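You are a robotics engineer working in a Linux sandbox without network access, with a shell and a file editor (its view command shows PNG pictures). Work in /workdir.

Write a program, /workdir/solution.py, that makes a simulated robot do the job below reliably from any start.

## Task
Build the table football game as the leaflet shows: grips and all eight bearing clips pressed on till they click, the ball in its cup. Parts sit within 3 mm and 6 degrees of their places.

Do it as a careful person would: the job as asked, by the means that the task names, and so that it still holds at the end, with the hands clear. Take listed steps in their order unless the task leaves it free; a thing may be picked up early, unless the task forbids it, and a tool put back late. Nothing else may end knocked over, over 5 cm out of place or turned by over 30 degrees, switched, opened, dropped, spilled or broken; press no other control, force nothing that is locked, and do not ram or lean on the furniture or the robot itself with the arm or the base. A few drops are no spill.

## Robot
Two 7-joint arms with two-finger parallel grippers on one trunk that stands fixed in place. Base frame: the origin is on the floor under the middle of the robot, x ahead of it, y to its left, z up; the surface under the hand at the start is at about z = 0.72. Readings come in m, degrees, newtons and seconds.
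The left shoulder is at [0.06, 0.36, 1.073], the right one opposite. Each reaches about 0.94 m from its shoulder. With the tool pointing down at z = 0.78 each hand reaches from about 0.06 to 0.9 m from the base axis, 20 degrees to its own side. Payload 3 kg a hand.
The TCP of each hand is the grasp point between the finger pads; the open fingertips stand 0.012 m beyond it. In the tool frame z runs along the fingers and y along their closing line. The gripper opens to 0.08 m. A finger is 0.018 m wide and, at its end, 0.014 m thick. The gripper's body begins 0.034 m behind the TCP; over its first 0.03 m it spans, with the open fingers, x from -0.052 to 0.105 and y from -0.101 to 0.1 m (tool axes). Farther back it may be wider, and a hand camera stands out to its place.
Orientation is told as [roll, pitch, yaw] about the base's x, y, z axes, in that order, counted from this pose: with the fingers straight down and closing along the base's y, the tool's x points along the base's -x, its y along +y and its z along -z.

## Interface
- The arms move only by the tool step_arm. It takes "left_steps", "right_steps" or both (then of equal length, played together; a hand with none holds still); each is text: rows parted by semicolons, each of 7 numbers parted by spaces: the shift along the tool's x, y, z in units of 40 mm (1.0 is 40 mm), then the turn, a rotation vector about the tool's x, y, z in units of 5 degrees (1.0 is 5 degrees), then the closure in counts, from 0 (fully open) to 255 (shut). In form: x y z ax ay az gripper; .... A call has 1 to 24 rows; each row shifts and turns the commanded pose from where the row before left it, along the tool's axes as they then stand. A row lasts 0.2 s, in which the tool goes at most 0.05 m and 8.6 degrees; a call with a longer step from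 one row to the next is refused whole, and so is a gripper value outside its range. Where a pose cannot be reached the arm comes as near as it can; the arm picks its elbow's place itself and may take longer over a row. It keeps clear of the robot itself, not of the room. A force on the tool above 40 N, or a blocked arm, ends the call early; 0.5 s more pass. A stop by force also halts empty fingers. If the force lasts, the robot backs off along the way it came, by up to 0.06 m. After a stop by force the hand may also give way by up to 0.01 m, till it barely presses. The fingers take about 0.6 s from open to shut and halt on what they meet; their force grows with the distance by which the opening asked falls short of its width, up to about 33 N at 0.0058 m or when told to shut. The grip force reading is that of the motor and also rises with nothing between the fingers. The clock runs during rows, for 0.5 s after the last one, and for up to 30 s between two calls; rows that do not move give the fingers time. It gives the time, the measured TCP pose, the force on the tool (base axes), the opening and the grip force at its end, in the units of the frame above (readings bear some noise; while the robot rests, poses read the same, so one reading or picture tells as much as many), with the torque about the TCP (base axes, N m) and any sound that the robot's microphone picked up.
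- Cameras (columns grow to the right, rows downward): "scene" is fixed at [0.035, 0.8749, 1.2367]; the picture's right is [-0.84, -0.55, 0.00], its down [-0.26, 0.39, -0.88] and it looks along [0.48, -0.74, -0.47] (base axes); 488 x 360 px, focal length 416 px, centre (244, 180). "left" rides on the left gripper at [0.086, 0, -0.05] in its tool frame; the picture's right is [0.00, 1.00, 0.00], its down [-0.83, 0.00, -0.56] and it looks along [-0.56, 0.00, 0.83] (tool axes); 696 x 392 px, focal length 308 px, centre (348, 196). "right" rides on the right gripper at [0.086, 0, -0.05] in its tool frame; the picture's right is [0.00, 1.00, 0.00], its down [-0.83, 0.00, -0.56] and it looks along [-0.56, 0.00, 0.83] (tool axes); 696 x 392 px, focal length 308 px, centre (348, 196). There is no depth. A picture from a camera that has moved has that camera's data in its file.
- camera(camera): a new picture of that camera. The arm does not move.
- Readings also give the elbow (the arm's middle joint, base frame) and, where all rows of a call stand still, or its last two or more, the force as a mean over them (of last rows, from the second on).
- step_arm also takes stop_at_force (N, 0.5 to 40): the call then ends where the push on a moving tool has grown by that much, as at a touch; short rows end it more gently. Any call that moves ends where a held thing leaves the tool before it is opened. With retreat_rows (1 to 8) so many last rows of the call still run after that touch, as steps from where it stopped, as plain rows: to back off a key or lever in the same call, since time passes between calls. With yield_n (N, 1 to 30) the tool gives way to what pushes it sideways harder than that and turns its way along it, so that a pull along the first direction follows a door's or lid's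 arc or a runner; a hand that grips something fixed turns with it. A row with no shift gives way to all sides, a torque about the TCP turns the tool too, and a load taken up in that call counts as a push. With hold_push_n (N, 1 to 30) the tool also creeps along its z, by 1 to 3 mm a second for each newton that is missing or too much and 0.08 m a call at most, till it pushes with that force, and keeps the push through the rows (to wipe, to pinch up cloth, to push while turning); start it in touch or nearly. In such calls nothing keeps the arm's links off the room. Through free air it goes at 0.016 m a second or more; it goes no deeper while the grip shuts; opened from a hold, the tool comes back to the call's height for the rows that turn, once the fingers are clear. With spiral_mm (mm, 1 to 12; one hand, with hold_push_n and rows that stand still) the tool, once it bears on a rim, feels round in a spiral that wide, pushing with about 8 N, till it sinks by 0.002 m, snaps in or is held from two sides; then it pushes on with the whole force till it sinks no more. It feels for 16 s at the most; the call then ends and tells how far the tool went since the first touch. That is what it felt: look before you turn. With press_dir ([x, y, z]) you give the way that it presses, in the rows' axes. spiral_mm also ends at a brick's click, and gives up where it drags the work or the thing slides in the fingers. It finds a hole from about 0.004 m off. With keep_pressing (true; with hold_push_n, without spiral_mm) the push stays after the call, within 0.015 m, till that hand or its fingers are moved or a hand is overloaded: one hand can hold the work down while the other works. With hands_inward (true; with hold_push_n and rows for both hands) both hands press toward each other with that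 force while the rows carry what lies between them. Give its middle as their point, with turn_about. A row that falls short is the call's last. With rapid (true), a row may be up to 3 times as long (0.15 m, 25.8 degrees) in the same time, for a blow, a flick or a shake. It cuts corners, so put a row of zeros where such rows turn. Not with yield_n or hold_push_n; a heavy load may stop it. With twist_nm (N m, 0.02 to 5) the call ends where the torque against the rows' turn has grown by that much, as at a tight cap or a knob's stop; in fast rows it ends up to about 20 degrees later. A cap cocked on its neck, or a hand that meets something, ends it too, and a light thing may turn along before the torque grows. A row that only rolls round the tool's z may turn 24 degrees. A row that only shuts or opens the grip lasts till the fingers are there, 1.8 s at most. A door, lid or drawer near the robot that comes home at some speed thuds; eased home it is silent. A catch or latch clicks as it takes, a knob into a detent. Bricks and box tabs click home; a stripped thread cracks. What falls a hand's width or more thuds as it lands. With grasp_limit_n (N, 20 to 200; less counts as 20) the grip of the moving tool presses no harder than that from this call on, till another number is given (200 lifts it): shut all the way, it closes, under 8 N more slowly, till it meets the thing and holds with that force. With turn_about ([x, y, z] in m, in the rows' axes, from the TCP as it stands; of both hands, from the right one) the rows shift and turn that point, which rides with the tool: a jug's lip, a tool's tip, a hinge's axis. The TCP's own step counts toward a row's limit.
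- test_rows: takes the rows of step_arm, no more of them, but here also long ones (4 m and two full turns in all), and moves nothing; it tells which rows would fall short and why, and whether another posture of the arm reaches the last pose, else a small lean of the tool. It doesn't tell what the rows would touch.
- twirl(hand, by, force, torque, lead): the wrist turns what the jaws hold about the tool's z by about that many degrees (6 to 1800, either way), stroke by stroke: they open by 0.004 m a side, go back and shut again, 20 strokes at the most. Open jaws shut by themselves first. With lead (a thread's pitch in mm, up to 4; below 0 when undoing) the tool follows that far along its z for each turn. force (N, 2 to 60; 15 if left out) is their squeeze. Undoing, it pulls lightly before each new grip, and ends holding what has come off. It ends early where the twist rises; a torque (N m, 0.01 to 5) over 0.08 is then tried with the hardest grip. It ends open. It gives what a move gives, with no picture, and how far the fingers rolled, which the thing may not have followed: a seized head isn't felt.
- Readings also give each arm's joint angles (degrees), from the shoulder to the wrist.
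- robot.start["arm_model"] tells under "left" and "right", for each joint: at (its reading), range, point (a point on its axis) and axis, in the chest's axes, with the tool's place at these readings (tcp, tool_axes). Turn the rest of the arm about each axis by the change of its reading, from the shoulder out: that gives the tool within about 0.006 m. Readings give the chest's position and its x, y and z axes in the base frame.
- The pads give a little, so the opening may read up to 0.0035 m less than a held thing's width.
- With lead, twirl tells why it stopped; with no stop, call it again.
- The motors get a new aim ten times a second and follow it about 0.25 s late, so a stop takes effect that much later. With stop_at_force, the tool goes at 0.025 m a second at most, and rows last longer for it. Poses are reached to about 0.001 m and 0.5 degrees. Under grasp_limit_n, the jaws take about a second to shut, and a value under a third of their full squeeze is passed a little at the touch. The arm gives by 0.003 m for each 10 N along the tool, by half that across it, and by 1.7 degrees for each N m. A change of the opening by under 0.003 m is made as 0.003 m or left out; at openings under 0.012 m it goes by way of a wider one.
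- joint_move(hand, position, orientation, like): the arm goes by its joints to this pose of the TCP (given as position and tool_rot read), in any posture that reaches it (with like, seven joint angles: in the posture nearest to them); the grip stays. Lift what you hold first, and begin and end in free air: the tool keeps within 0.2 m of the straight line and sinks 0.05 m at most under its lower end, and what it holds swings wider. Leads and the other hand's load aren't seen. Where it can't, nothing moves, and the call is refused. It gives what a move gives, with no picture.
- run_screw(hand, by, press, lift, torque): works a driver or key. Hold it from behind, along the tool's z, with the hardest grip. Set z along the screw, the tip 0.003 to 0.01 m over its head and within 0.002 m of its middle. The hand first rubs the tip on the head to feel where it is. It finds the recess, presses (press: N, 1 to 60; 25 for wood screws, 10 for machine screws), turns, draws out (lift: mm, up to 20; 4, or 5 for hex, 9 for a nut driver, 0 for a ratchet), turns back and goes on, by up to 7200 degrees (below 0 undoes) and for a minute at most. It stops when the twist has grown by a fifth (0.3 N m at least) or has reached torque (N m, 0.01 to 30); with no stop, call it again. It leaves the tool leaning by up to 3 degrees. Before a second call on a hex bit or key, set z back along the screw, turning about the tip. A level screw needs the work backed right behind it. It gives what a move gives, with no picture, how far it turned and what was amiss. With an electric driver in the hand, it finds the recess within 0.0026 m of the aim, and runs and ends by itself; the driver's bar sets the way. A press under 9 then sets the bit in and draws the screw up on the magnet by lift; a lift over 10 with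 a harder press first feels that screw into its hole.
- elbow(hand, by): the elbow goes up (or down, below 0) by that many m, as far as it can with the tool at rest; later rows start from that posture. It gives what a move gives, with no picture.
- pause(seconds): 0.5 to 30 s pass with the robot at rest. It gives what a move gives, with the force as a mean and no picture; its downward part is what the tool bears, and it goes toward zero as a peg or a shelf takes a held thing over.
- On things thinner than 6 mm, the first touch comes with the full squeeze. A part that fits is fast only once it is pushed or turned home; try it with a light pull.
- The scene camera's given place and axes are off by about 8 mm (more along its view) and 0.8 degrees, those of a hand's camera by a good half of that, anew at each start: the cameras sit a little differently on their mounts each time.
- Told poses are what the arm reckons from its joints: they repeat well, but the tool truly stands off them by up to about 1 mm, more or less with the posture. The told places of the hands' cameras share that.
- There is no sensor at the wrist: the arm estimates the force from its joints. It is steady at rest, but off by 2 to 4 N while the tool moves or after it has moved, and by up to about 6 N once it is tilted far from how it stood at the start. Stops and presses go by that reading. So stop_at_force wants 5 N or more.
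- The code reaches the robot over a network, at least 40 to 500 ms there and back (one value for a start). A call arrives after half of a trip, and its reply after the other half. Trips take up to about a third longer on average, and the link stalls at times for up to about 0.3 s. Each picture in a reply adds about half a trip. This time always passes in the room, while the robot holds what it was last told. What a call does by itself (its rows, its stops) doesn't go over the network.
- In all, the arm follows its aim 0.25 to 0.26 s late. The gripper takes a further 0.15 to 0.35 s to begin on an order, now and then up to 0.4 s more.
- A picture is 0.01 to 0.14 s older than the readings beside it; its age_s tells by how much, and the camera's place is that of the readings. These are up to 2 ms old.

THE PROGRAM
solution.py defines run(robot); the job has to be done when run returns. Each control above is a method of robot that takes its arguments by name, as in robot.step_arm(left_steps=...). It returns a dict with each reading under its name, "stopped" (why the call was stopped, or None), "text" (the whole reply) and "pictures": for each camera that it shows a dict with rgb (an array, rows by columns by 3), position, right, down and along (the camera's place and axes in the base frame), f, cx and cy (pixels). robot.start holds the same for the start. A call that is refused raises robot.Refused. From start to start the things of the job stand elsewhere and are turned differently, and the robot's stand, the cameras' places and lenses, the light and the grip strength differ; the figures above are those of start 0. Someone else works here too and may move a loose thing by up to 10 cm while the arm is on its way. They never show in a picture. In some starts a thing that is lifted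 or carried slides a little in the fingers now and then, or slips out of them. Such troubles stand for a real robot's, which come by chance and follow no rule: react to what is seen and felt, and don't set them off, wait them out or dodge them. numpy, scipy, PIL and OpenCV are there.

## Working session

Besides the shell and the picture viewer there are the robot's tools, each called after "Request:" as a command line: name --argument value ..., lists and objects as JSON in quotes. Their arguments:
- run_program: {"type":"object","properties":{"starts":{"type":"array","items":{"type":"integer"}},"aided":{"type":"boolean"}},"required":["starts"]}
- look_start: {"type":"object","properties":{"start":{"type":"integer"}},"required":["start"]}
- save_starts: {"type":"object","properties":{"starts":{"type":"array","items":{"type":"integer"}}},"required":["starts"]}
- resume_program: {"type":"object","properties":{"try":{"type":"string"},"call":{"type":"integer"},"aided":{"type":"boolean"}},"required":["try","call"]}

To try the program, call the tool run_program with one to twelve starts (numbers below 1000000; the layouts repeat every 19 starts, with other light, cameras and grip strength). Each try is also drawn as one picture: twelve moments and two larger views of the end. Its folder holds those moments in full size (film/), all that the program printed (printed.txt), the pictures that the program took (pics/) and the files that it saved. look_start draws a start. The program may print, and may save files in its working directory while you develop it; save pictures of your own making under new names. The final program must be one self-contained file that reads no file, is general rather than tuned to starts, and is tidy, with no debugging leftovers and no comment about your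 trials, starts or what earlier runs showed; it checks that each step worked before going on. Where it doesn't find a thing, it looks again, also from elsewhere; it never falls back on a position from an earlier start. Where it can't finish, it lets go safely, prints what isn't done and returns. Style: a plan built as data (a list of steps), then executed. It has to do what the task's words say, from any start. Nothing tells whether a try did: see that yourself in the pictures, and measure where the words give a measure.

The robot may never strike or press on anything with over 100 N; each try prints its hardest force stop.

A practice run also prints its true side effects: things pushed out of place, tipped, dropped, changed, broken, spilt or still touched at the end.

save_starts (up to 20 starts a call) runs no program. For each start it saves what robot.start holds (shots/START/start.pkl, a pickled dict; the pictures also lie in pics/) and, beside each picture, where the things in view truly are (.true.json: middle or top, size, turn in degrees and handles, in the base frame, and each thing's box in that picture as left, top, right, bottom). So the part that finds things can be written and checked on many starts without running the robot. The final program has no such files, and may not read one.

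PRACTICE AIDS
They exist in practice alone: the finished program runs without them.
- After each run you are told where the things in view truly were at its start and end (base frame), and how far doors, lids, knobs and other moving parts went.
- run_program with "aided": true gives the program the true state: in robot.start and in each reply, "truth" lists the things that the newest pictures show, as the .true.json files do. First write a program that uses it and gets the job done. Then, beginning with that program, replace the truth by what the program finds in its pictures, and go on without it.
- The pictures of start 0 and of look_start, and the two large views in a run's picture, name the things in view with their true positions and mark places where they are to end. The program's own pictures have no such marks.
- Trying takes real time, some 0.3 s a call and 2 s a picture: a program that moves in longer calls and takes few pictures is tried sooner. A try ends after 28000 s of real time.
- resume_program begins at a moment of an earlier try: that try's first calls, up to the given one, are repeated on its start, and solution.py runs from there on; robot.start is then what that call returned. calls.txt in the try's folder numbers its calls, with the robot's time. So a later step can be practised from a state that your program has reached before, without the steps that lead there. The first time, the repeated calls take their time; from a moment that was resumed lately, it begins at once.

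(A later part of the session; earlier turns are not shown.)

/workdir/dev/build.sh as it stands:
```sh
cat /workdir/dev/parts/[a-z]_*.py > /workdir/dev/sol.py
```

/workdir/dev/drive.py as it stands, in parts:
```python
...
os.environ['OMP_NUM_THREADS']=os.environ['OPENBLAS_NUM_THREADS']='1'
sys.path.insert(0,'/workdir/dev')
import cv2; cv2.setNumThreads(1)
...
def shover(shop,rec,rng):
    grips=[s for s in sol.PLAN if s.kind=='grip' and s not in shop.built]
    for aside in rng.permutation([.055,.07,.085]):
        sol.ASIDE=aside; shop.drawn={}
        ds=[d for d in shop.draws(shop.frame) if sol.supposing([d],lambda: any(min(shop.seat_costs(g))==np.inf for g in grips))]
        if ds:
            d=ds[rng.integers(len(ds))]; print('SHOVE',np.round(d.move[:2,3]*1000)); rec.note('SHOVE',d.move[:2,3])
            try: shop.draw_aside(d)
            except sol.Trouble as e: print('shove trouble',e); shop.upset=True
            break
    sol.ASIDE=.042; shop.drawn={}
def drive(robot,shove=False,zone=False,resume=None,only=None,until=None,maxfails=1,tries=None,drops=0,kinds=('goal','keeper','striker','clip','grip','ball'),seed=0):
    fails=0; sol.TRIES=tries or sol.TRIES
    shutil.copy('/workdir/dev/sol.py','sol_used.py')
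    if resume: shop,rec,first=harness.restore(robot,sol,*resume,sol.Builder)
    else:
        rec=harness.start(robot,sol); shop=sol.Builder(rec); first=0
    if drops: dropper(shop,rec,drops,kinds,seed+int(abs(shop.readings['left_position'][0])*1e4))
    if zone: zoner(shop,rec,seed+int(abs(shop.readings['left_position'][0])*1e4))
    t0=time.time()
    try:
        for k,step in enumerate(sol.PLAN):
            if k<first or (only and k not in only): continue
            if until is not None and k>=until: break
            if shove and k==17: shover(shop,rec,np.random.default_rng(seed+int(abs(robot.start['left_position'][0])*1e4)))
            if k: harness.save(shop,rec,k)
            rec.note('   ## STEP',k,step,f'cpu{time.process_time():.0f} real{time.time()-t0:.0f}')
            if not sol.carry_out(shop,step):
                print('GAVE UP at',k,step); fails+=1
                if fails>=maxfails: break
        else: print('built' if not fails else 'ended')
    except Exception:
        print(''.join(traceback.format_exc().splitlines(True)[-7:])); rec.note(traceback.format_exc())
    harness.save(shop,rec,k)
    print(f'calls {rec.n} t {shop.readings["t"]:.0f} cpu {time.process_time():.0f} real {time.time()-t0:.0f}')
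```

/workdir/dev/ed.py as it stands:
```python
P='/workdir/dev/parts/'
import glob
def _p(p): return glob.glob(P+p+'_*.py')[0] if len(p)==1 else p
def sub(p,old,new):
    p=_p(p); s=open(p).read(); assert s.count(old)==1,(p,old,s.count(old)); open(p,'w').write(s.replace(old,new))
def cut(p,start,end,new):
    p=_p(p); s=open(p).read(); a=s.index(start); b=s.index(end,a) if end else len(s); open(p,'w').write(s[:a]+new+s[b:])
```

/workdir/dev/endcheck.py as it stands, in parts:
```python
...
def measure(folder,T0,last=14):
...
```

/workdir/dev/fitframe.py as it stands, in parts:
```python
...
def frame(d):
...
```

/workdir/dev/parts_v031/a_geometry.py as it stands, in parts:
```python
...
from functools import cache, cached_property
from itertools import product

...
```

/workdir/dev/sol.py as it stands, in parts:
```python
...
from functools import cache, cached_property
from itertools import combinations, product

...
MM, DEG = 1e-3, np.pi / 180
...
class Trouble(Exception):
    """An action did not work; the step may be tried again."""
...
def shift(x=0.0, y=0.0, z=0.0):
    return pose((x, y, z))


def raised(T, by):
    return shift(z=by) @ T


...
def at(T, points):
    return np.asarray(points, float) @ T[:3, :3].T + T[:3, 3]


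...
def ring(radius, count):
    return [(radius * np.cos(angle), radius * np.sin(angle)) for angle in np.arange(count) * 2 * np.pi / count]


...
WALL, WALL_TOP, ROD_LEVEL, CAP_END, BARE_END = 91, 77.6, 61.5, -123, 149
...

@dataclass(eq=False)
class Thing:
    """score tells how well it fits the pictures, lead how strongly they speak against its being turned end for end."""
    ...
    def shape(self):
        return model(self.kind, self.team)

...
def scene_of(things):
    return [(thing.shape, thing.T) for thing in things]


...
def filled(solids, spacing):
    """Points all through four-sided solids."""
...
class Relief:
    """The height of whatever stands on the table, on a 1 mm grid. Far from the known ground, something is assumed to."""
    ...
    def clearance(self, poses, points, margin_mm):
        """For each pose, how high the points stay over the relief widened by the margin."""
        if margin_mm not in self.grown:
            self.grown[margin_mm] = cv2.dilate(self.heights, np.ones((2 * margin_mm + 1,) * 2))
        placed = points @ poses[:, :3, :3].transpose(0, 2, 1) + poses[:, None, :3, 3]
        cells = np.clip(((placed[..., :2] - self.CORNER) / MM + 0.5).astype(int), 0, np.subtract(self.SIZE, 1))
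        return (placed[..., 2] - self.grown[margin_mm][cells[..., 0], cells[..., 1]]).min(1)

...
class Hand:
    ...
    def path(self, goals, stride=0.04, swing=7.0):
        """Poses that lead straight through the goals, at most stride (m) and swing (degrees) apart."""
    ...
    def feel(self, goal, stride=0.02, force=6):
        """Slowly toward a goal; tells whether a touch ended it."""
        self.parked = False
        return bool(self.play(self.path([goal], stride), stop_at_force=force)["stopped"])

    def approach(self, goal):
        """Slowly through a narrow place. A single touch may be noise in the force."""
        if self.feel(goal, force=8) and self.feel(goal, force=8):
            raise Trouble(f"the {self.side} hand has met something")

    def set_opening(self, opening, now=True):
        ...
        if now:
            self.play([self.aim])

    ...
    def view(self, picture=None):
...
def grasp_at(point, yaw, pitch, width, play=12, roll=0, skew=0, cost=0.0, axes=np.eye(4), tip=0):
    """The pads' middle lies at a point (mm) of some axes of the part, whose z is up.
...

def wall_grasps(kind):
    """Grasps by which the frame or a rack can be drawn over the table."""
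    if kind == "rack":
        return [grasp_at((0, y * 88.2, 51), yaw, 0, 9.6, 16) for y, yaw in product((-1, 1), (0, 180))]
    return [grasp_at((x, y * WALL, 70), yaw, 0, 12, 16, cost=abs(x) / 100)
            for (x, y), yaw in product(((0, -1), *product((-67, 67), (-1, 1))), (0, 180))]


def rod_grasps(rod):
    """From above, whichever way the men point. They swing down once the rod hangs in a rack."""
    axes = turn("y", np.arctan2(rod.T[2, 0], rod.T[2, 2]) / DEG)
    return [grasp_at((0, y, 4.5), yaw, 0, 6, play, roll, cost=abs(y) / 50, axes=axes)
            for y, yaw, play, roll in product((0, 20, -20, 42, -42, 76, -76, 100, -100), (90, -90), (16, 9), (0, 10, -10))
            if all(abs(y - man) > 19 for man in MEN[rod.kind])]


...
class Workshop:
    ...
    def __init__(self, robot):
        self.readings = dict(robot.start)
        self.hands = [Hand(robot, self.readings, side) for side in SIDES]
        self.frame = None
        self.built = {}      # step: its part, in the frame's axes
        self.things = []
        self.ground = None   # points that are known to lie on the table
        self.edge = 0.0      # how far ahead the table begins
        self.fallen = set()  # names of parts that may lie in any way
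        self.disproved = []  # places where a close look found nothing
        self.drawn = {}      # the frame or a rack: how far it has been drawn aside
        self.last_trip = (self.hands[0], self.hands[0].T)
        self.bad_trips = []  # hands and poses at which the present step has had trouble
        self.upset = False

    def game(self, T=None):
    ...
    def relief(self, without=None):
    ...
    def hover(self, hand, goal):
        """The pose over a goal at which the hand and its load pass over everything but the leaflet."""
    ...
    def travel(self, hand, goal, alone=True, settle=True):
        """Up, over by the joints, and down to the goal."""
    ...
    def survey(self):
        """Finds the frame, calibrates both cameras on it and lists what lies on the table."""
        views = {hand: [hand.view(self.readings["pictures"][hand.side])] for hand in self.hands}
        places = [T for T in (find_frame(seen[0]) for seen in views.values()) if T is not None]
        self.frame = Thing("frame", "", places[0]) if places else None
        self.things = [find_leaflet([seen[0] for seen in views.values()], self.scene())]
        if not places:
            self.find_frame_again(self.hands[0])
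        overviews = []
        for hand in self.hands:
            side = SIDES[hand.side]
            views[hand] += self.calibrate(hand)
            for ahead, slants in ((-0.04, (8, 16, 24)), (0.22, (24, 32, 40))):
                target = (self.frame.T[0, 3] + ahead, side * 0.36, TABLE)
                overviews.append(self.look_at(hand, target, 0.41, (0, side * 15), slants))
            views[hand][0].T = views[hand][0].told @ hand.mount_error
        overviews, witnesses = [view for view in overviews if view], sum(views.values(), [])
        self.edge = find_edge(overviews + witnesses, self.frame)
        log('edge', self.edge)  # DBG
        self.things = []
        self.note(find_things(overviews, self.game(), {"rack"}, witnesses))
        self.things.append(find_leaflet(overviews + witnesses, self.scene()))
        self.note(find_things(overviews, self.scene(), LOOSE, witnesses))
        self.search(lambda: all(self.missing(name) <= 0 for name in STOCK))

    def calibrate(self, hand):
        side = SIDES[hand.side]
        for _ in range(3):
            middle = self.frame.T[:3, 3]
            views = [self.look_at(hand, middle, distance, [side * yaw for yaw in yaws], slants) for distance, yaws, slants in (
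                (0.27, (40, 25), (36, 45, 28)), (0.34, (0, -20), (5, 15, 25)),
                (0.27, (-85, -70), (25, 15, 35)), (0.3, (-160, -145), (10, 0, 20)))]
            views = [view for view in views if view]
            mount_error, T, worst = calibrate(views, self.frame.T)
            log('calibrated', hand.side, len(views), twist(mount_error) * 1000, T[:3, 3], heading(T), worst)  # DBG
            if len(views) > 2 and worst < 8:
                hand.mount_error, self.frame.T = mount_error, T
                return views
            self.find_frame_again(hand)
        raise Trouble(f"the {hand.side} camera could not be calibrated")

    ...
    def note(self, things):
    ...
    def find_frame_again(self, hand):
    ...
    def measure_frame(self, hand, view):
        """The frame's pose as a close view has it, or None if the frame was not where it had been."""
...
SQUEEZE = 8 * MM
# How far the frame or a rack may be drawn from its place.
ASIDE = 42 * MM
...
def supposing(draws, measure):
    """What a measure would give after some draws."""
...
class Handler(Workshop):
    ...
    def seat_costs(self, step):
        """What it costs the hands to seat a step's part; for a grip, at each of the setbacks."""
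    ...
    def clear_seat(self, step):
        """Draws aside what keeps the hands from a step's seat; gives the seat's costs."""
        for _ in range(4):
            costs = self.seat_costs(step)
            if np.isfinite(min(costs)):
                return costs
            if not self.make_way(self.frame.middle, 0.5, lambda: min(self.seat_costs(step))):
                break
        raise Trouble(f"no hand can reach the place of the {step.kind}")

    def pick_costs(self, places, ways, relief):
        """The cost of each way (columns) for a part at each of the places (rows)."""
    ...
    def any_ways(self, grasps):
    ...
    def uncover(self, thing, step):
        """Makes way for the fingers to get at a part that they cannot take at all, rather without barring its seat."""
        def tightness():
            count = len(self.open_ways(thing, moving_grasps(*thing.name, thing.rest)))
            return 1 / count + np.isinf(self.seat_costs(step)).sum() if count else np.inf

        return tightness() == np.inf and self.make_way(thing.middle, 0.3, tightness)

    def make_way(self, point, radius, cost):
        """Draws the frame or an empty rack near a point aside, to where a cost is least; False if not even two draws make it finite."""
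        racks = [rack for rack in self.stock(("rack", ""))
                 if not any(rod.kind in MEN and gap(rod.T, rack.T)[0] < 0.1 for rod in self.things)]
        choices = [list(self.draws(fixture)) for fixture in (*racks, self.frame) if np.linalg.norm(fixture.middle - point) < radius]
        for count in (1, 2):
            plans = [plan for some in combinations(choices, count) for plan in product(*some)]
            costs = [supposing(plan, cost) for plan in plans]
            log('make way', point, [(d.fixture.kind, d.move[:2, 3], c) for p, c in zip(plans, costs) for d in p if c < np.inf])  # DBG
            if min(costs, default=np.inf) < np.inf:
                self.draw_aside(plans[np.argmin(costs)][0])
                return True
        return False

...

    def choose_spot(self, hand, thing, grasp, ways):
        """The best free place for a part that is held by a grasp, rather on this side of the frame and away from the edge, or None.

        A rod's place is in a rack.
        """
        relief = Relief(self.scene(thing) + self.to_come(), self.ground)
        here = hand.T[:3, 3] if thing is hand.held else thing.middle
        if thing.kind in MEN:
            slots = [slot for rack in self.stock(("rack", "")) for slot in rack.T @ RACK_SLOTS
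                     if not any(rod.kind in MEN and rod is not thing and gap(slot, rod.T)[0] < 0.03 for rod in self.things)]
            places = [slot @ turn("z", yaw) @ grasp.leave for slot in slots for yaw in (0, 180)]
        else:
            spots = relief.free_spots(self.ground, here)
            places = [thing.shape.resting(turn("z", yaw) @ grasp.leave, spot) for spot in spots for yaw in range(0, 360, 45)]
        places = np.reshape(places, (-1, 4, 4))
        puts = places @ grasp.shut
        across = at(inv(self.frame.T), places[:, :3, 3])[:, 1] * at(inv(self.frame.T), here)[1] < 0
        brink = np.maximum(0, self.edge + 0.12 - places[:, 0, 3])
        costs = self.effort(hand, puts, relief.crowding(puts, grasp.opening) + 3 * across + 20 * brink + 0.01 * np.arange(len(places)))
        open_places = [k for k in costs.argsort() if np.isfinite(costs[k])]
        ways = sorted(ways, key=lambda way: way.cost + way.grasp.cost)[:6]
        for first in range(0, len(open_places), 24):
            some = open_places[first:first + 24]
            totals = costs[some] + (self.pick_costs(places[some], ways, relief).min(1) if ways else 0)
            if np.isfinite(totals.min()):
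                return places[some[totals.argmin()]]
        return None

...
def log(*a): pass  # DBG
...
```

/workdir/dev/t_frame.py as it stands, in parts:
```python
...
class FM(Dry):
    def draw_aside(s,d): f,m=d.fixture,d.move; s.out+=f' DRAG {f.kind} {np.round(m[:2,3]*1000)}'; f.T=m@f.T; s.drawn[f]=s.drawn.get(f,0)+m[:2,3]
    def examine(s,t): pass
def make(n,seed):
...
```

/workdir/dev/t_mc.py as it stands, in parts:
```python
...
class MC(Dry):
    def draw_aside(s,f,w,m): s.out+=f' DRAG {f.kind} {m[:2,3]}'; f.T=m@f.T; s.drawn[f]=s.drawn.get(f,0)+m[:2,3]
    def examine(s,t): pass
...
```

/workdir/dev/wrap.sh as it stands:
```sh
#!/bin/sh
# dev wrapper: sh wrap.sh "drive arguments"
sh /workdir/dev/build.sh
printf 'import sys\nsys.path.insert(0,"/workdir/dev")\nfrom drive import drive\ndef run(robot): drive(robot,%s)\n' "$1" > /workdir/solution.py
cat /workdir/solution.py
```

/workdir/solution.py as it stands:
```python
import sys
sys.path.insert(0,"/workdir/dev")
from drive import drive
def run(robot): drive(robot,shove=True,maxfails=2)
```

```bash
cd /workdir; sed -n 776,786p runs/032_start212/trace.txt | cut -c1-260; echo; grep -l "drawn rack" runs/0*/trace.txt; grep -h "drawn rack" runs/0*/trace.txt | awk '{gsub(/[\[\],]/,""); d=sqrt($4*$4+$5*$5); if(d>m)m=d; n++} END{print n" rack draws, longest",m,"mm"}'; grep -h "drawn frame" runs/0*/trace.txt | tr -d '\n' | sed 's/   # drawn frame//g'
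```

```text
   # inspect rack 0.95 0 [-0.3158, -0.8696, -0.0, 0.0, -0.0, -1.1531]
575 joint_move  t958.7 l p[669.1, 332.9, 870.4] r[0.1, -0.2, 179.9] F[-0.3, -0.3, -1.0] w79.9 
576 step_arm  t960.7 l p[668.9, 333.1, 827.0] r[-0.2, 0.0, 179.8] F[-0.2, -0.8, -0.5] w25.9 
577 step_arm {'stop_at_force': 8} t963.5 l p[669.6, 333.0, 774.1] r[-0.2, 0.0, 179.9] F[-0.6, -2.0, -1.7] w25.9 
578 step_arm  t964.8 l p[669.5, 333.1, 774.1] r[-0.1, 0.0, 180.0] F[-0.6, -1.7, -1.8] w9.9 
579 step_arm  t965.6 l p[669.5, 333.1, 774.1] r[-0.1, 0.0, -180.0] F[0.7, -1.6, -3.2] w9.9 
580 step_arm {'stop_at_force': 12} t967.4 l p[669.5, 333.1, 774.1] r[0.0, 0.0, -180.0] F[-1.3, -1.6, -1.6] w9.9 stopped in row 5 (left hand): the force on the tool changed by as much as was asked; the commanded pose now lies on the row's line, as far along as 
581 step_arm  t969.0 l p[669.8, 333.2, 775.5] r[0.0, 0.0, -180.0] F[-0.4, -1.6, -1.8] w26.0 
582 step_arm  t970.7 l p[669.0, 332.9, 885.2] r[0.0, 0.0, -180.0] F[-0.7, -1.5, -2.1] w26.0 
   # drawn rack [-0.268, 0.0295]
583 camera left

runs/028_start145/trace.txt
runs/032_start202/trace.txt
runs/032_start203/trace.txt
runs/032_start206/trace.txt
runs/032_start212/trace.txt
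126 rack draws, longest 1.37982 mm
 [-0.14, -42.45] [0.11, -41.85] [-0.3, 41.5] [-30.03, 29.79] [30.36, 29.67] [0.32, 41.31] [0.19, -41.74] [-29.61, -29.86] [0.45, 7.44] [-1.87, 69.78] [0.96, -42.07] [61.11, 58.92] [-1.09, -68.51] [-42.4, -0.15] [-50.25, -50.67] [-42.46, -0.14] [0.01, 83.54] [-0.7, -42.61] [49.44, 50.44] [-1.63, -40.84] [-1.42, 85.79] [0.39, -41.68] [-1.82, 56.69] [30.56, -29.36] [-0.15, 68.68] [-49.45, -47.92] [49.02, -48.39] [0.55, 41.67] [-49.75, 50.6] [-1.26, -41.78]
```

```bash
cd /workdir; cat > /tmp/e6.py <<'E'
import sys; sys.path.insert(0,'/workdir/dev')
from ed import *
sub('a','from itertools import combinations, product','from itertools import product')
sub('h','# How far the frame or a rack may be drawn from its place.','# How far the frame may be drawn from where it first stood.')
cut('h','@dataclass\nclass Draw:','@dataclass(eq=False)\nclass Load','')
sub('h','self.make_way(self.frame.middle, 0.5, lambda:','self.make_way(lambda:')
sub('h','"""Draws aside what keeps the hands from a step\'s seat; gives the seat\'s costs."""','"""Draws the frame aside if the hands cannot work at a step\'s seat; gives the seat\'s costs."""')
sub('h','''        for _ in range(4):
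            costs = self.seat_costs(step)''','''        for _ in range(3):
            costs = self.seat_costs(step)''')
sub('h','self.make_way(thing.middle, 0.3, tightness)','np.linalg.norm(thing.middle - self.frame.middle) < 0.3 and self.make_way(tightness)')
sub('h','''        return tightness() == np.inf and np.linalg.norm(thing.middle - self.frame.middle) < 0.3 and self''','''        return np.linalg.norm(thing.middle - self.frame.middle) < 0.3 and tightness() == np.inf and self''')
cut('h','    def make_way(self, point','    def choose_spot(','''    def supposing(self, move, measure):
        """What a measure would give after a move of the frame."""
        start, self.frame.T = self.frame.T, move @ self.frame.T
        value = measure()
        self.frame.T = start
        return value

    def frame_moves(self):
        """The shifts for which the frame has room, and which leave it near its first place or no farther from it than it is."""
        parts = [at(T, shape.points * (1, k, 1)) for shape, T in self.game()[1:] for k in (1, 0.5, 0)]
        points = np.vstack([at(self.frame.T, filled(self.frame.shape.solids[:1], 0.008)), *parts])
        around, astray = Relief(scene_of(self.things), self.ground), self.frame.T[:2, 3] - self.first_place
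        for length, (x, y) in product(ASIDE * np.array([0.6, 1, 1.5, 2]), ring(1, 8)):
            course = np.array([shift(k * x, k * y) for k in np.linspace(0.015, length, 6)])
            near = np.linalg.norm(astray + course[-1, :2, 3]) < max(ASIDE, np.linalg.norm(astray)) + 4 * MM
            on_table = x > -0.1 or points[:, 0].min() + length * x > self.edge + 0.01
            if near and on_table and around.clearance(course, points, 5).min() > -2 * MM:
                yield course[-1]

    def make_way(self, cost):
        """Draws the frame to where a cost is least; False if that is infinite wherever the frame can go."""
        holds, options = self.any_ways(WALL_GRASPS), []

        def hold_costs():
            return self.pick_costs([self.frame.T], holds, self.relief())[0]

        before = hold_costs()
        for move in self.frame_moves():
            costs = before + self.supposing(move, hold_costs)
            if costs.min() < np.inf:
                options.append((self.supposing(move, cost) + np.linalg.norm(move[:2, 3]), holds[costs.argmin()], move))
        total, *best = min(options, key=lambda option: option[0], default=(np.inf,))
        log('make way', len(options), [(np.round(o[2][:2, 3] * 1000).tolist(), round(float(o[0]), 2)) for o in options if o[0] < np.inf])  # DBG
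        if total < np.inf:
            self.draw_frame(*best)
        return total < np.inf

    def draw_frame(self, way, move):
        hand, grasp = way.hand, way.grasp
        hand.set_opening(0.08, now=False)
        self.travel(hand, raised(self.frame.T @ grasp.T, 0.11))
        if self.measure_frame(hand, hand.view()) is None:
            raise Trouble("the frame is not where it was")
        hold = self.frame.T @ grasp.T
        hand.set_opening(grasp.opening, now=False)
        self.travel(hand, self.hover(hand, hold))
        hand.approach(hold)
        hand.set_opening(grasp.width - SQUEEZE)
        hand.move(raised(hold, MM))
        stuck = hand.feel(raised(move @ hold, MM), 0.002, 12)
        hand.set_opening(grasp.opening)
        self.frame.T = shift(*(hand.T - hold)[:2, 3]) @ self.frame.T
        hand.move(raised(hand.aim, 0.11), settle=True)
        log('drawn frame', (hand.T - hold)[:2, 3] * 1000)  # DBG
        self.measure_frame(hand, hand.view())
        if stuck:
            raise Trouble("the frame does not slide")

''')
cut('f','def wall_grasps(kind):','def rod_grasps(rod):','''# The grasps by which the frame can be drawn over the table.
WALL_GRASPS = [grasp_at((x, y * WALL, 70), yaw, 0, 12, 16, cost=abs(x) / 100)
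               for (x, y), yaw in product(((0, -1), *product((-67, 67), (-1, 1))), (0, 180))]


''')
sub('g','''        self.drawn = {}      # the frame or a rack: how far it has been drawn aside
''','')
sub('g','''        self.frame = None
''','''        self.frame = self.first_place = None
''')
sub('g','''            self.find_frame_again(self.hands[0])
        overviews = []
''','''            self.find_frame_again(self.hands[0])
        self.first_place, overviews = self.frame.T[:2, 3], []
''')
T='/workdir/dev/t_frame.py'
cut(T,'    def draw_aside(s,d)','    def examine','''    def draw_frame(s,w,m): s.out+=f' DRAG {np.round(m[:2,3]*1000)}'; s.frame.T=m@s.frame.T
''')
sub(T,'shop.drawn={}','shop.first_place=shop.frame.T[:2,3].copy()')
T='/workdir/dev/t_mc.py'
cut(T,'    def draw_aside(s,f,w,m)','    def examine','''    def draw_frame(s,w,m): s.out+=f' DRAG {np.round(m[:2,3]*1000)}'; s.frame.T=m@s.frame.T
''')
sub(T,"or .25\n","or .25; shop.first_place=shop.frame.T[:2,3].copy()\n")
D='/workdir/dev/drive.py'
cut(D,'    for aside in rng.permutation','def drive(','''    sol.ASIDE=.055; home=shop.first_place; shop.first_place=shop.frame.T[:2,3]
    moves=[]
    for sol.ASIDE in (.055,.07,.09):
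        moves+=[m for m in shop.frame_moves() if np.linalg.norm(m[:2,3])>sol.ASIDE-.002 and shop.supposing(m,lambda: any(min(shop.seat_costs(g))==np.inf for g in grips))]
    sol.ASIDE=.042; shop.first_place=home
    holds=shop.any_ways(sol.WALL_GRASPS); hc=lambda: shop.pick_costs([shop.frame.T],holds,shop.relief())[0]
    for k in rng.permutation(len(moves)):
        m=moves[k]; c=hc()+shop.supposing(m,hc)
        if c.min()<np.inf:
            print('SHOVE',np.round(m[:2,3]*1000)); rec.note('SHOVE',m[:2,3])
            try: shop.draw_frame(holds[c.argmin()],m)
            except sol.Trouble as e: print('shove trouble',e); shop.upset=True
            break
''')
E
python /tmp/e6.py; sh dev/build.sh
grep -n "drawn\|draw_aside\|wall_grasps" dev/parts/*.py; export OMP_NUM_THREADS=1 OPENBLAS_NUM_THREADS=1; rm -f tmp/fail_*; python dev/t_frame.py 1 9 > tmp/frame.txt 2>&1; echo done
```

```text
dev/parts/d_find.py:248:    """The pose at which the leaflet's grid and its drawn pitches lie best on the pictures."""
dev/parts/f_grasps.py:129:# The grasps by which the frame can be drawn over the table.
dev/parts/h_handling.py:7:# How far the frame may be drawn from where it first stood.
dev/parts/h_handling.py:310:        log('drawn frame', (hand.T - hold)[:2, 3] * 1000)  # DBG
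Still running in the background as job /tmp/bash_jobs.1000/cbc597cc473d (pid 14020).
```

```bash
cd /workdir; cat /tmp/bash_jobs.1000/cbc597cc473d/rc 2>/dev/null; wc -l tmp/frame.txt; grep -c DRAG tmp/frame.txt; grep "\[[0-9]* [a-z]" tmp/frame.txt | cut -c1-220
```

```text
0
152 tmp/frame.txt
59
```

```bash
cd /workdir; grep DRAG tmp/frame.txt | awk 'NR%6==0' | cut -c1-150; grep -c "DRAG.*DRAG" tmp/frame.txt; cp -r dev/parts dev/parts_v033; sh dev/wrap.sh "shove=True,maxfails=1"
```

```text
10 2 3 17s  shove[ 28. -34.] to [576. -91.] -1 DRAG [ 0. 42.]
8 3 7 16s  shove[-36. -63.] to [632. -57.] 7 DRAG [ 0. 42.]
16 3 1 21s  shove[36. 61.] to [579.  55.] -6 room DRAG [-42.   0.] DRAG [ -0. -63.]
16 4 7 19s  shove[ 13. -74.] to [557. -81.] -6 DRAG [ 0. 63.]
7 5 9 16s  shove[ 0. 54.] to [620. 115.] 2 DRAG [ -0. -42.]
17 5 7 20s  shove[-10.  55.] to [561.  63.] 12 DRAG [ 45. -45.]
15 6 13 21s  shove[-10. -58.] to [ 468. -175.] 5 room DRAG [ 0. 63.]
9 7 13 19s  shove[-38. -66.] to [635. -32.] -7 DRAG [18. 18.]
0 8 1 19s  shove[-20.  35.] to [478.  78.] -1 DRAG [ -0. -42.]
2
import sys
sys.path.insert(0,"/workdir/dev")
from drive import drive
def run(robot): drive(robot,shove=True,maxfails=1)
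```

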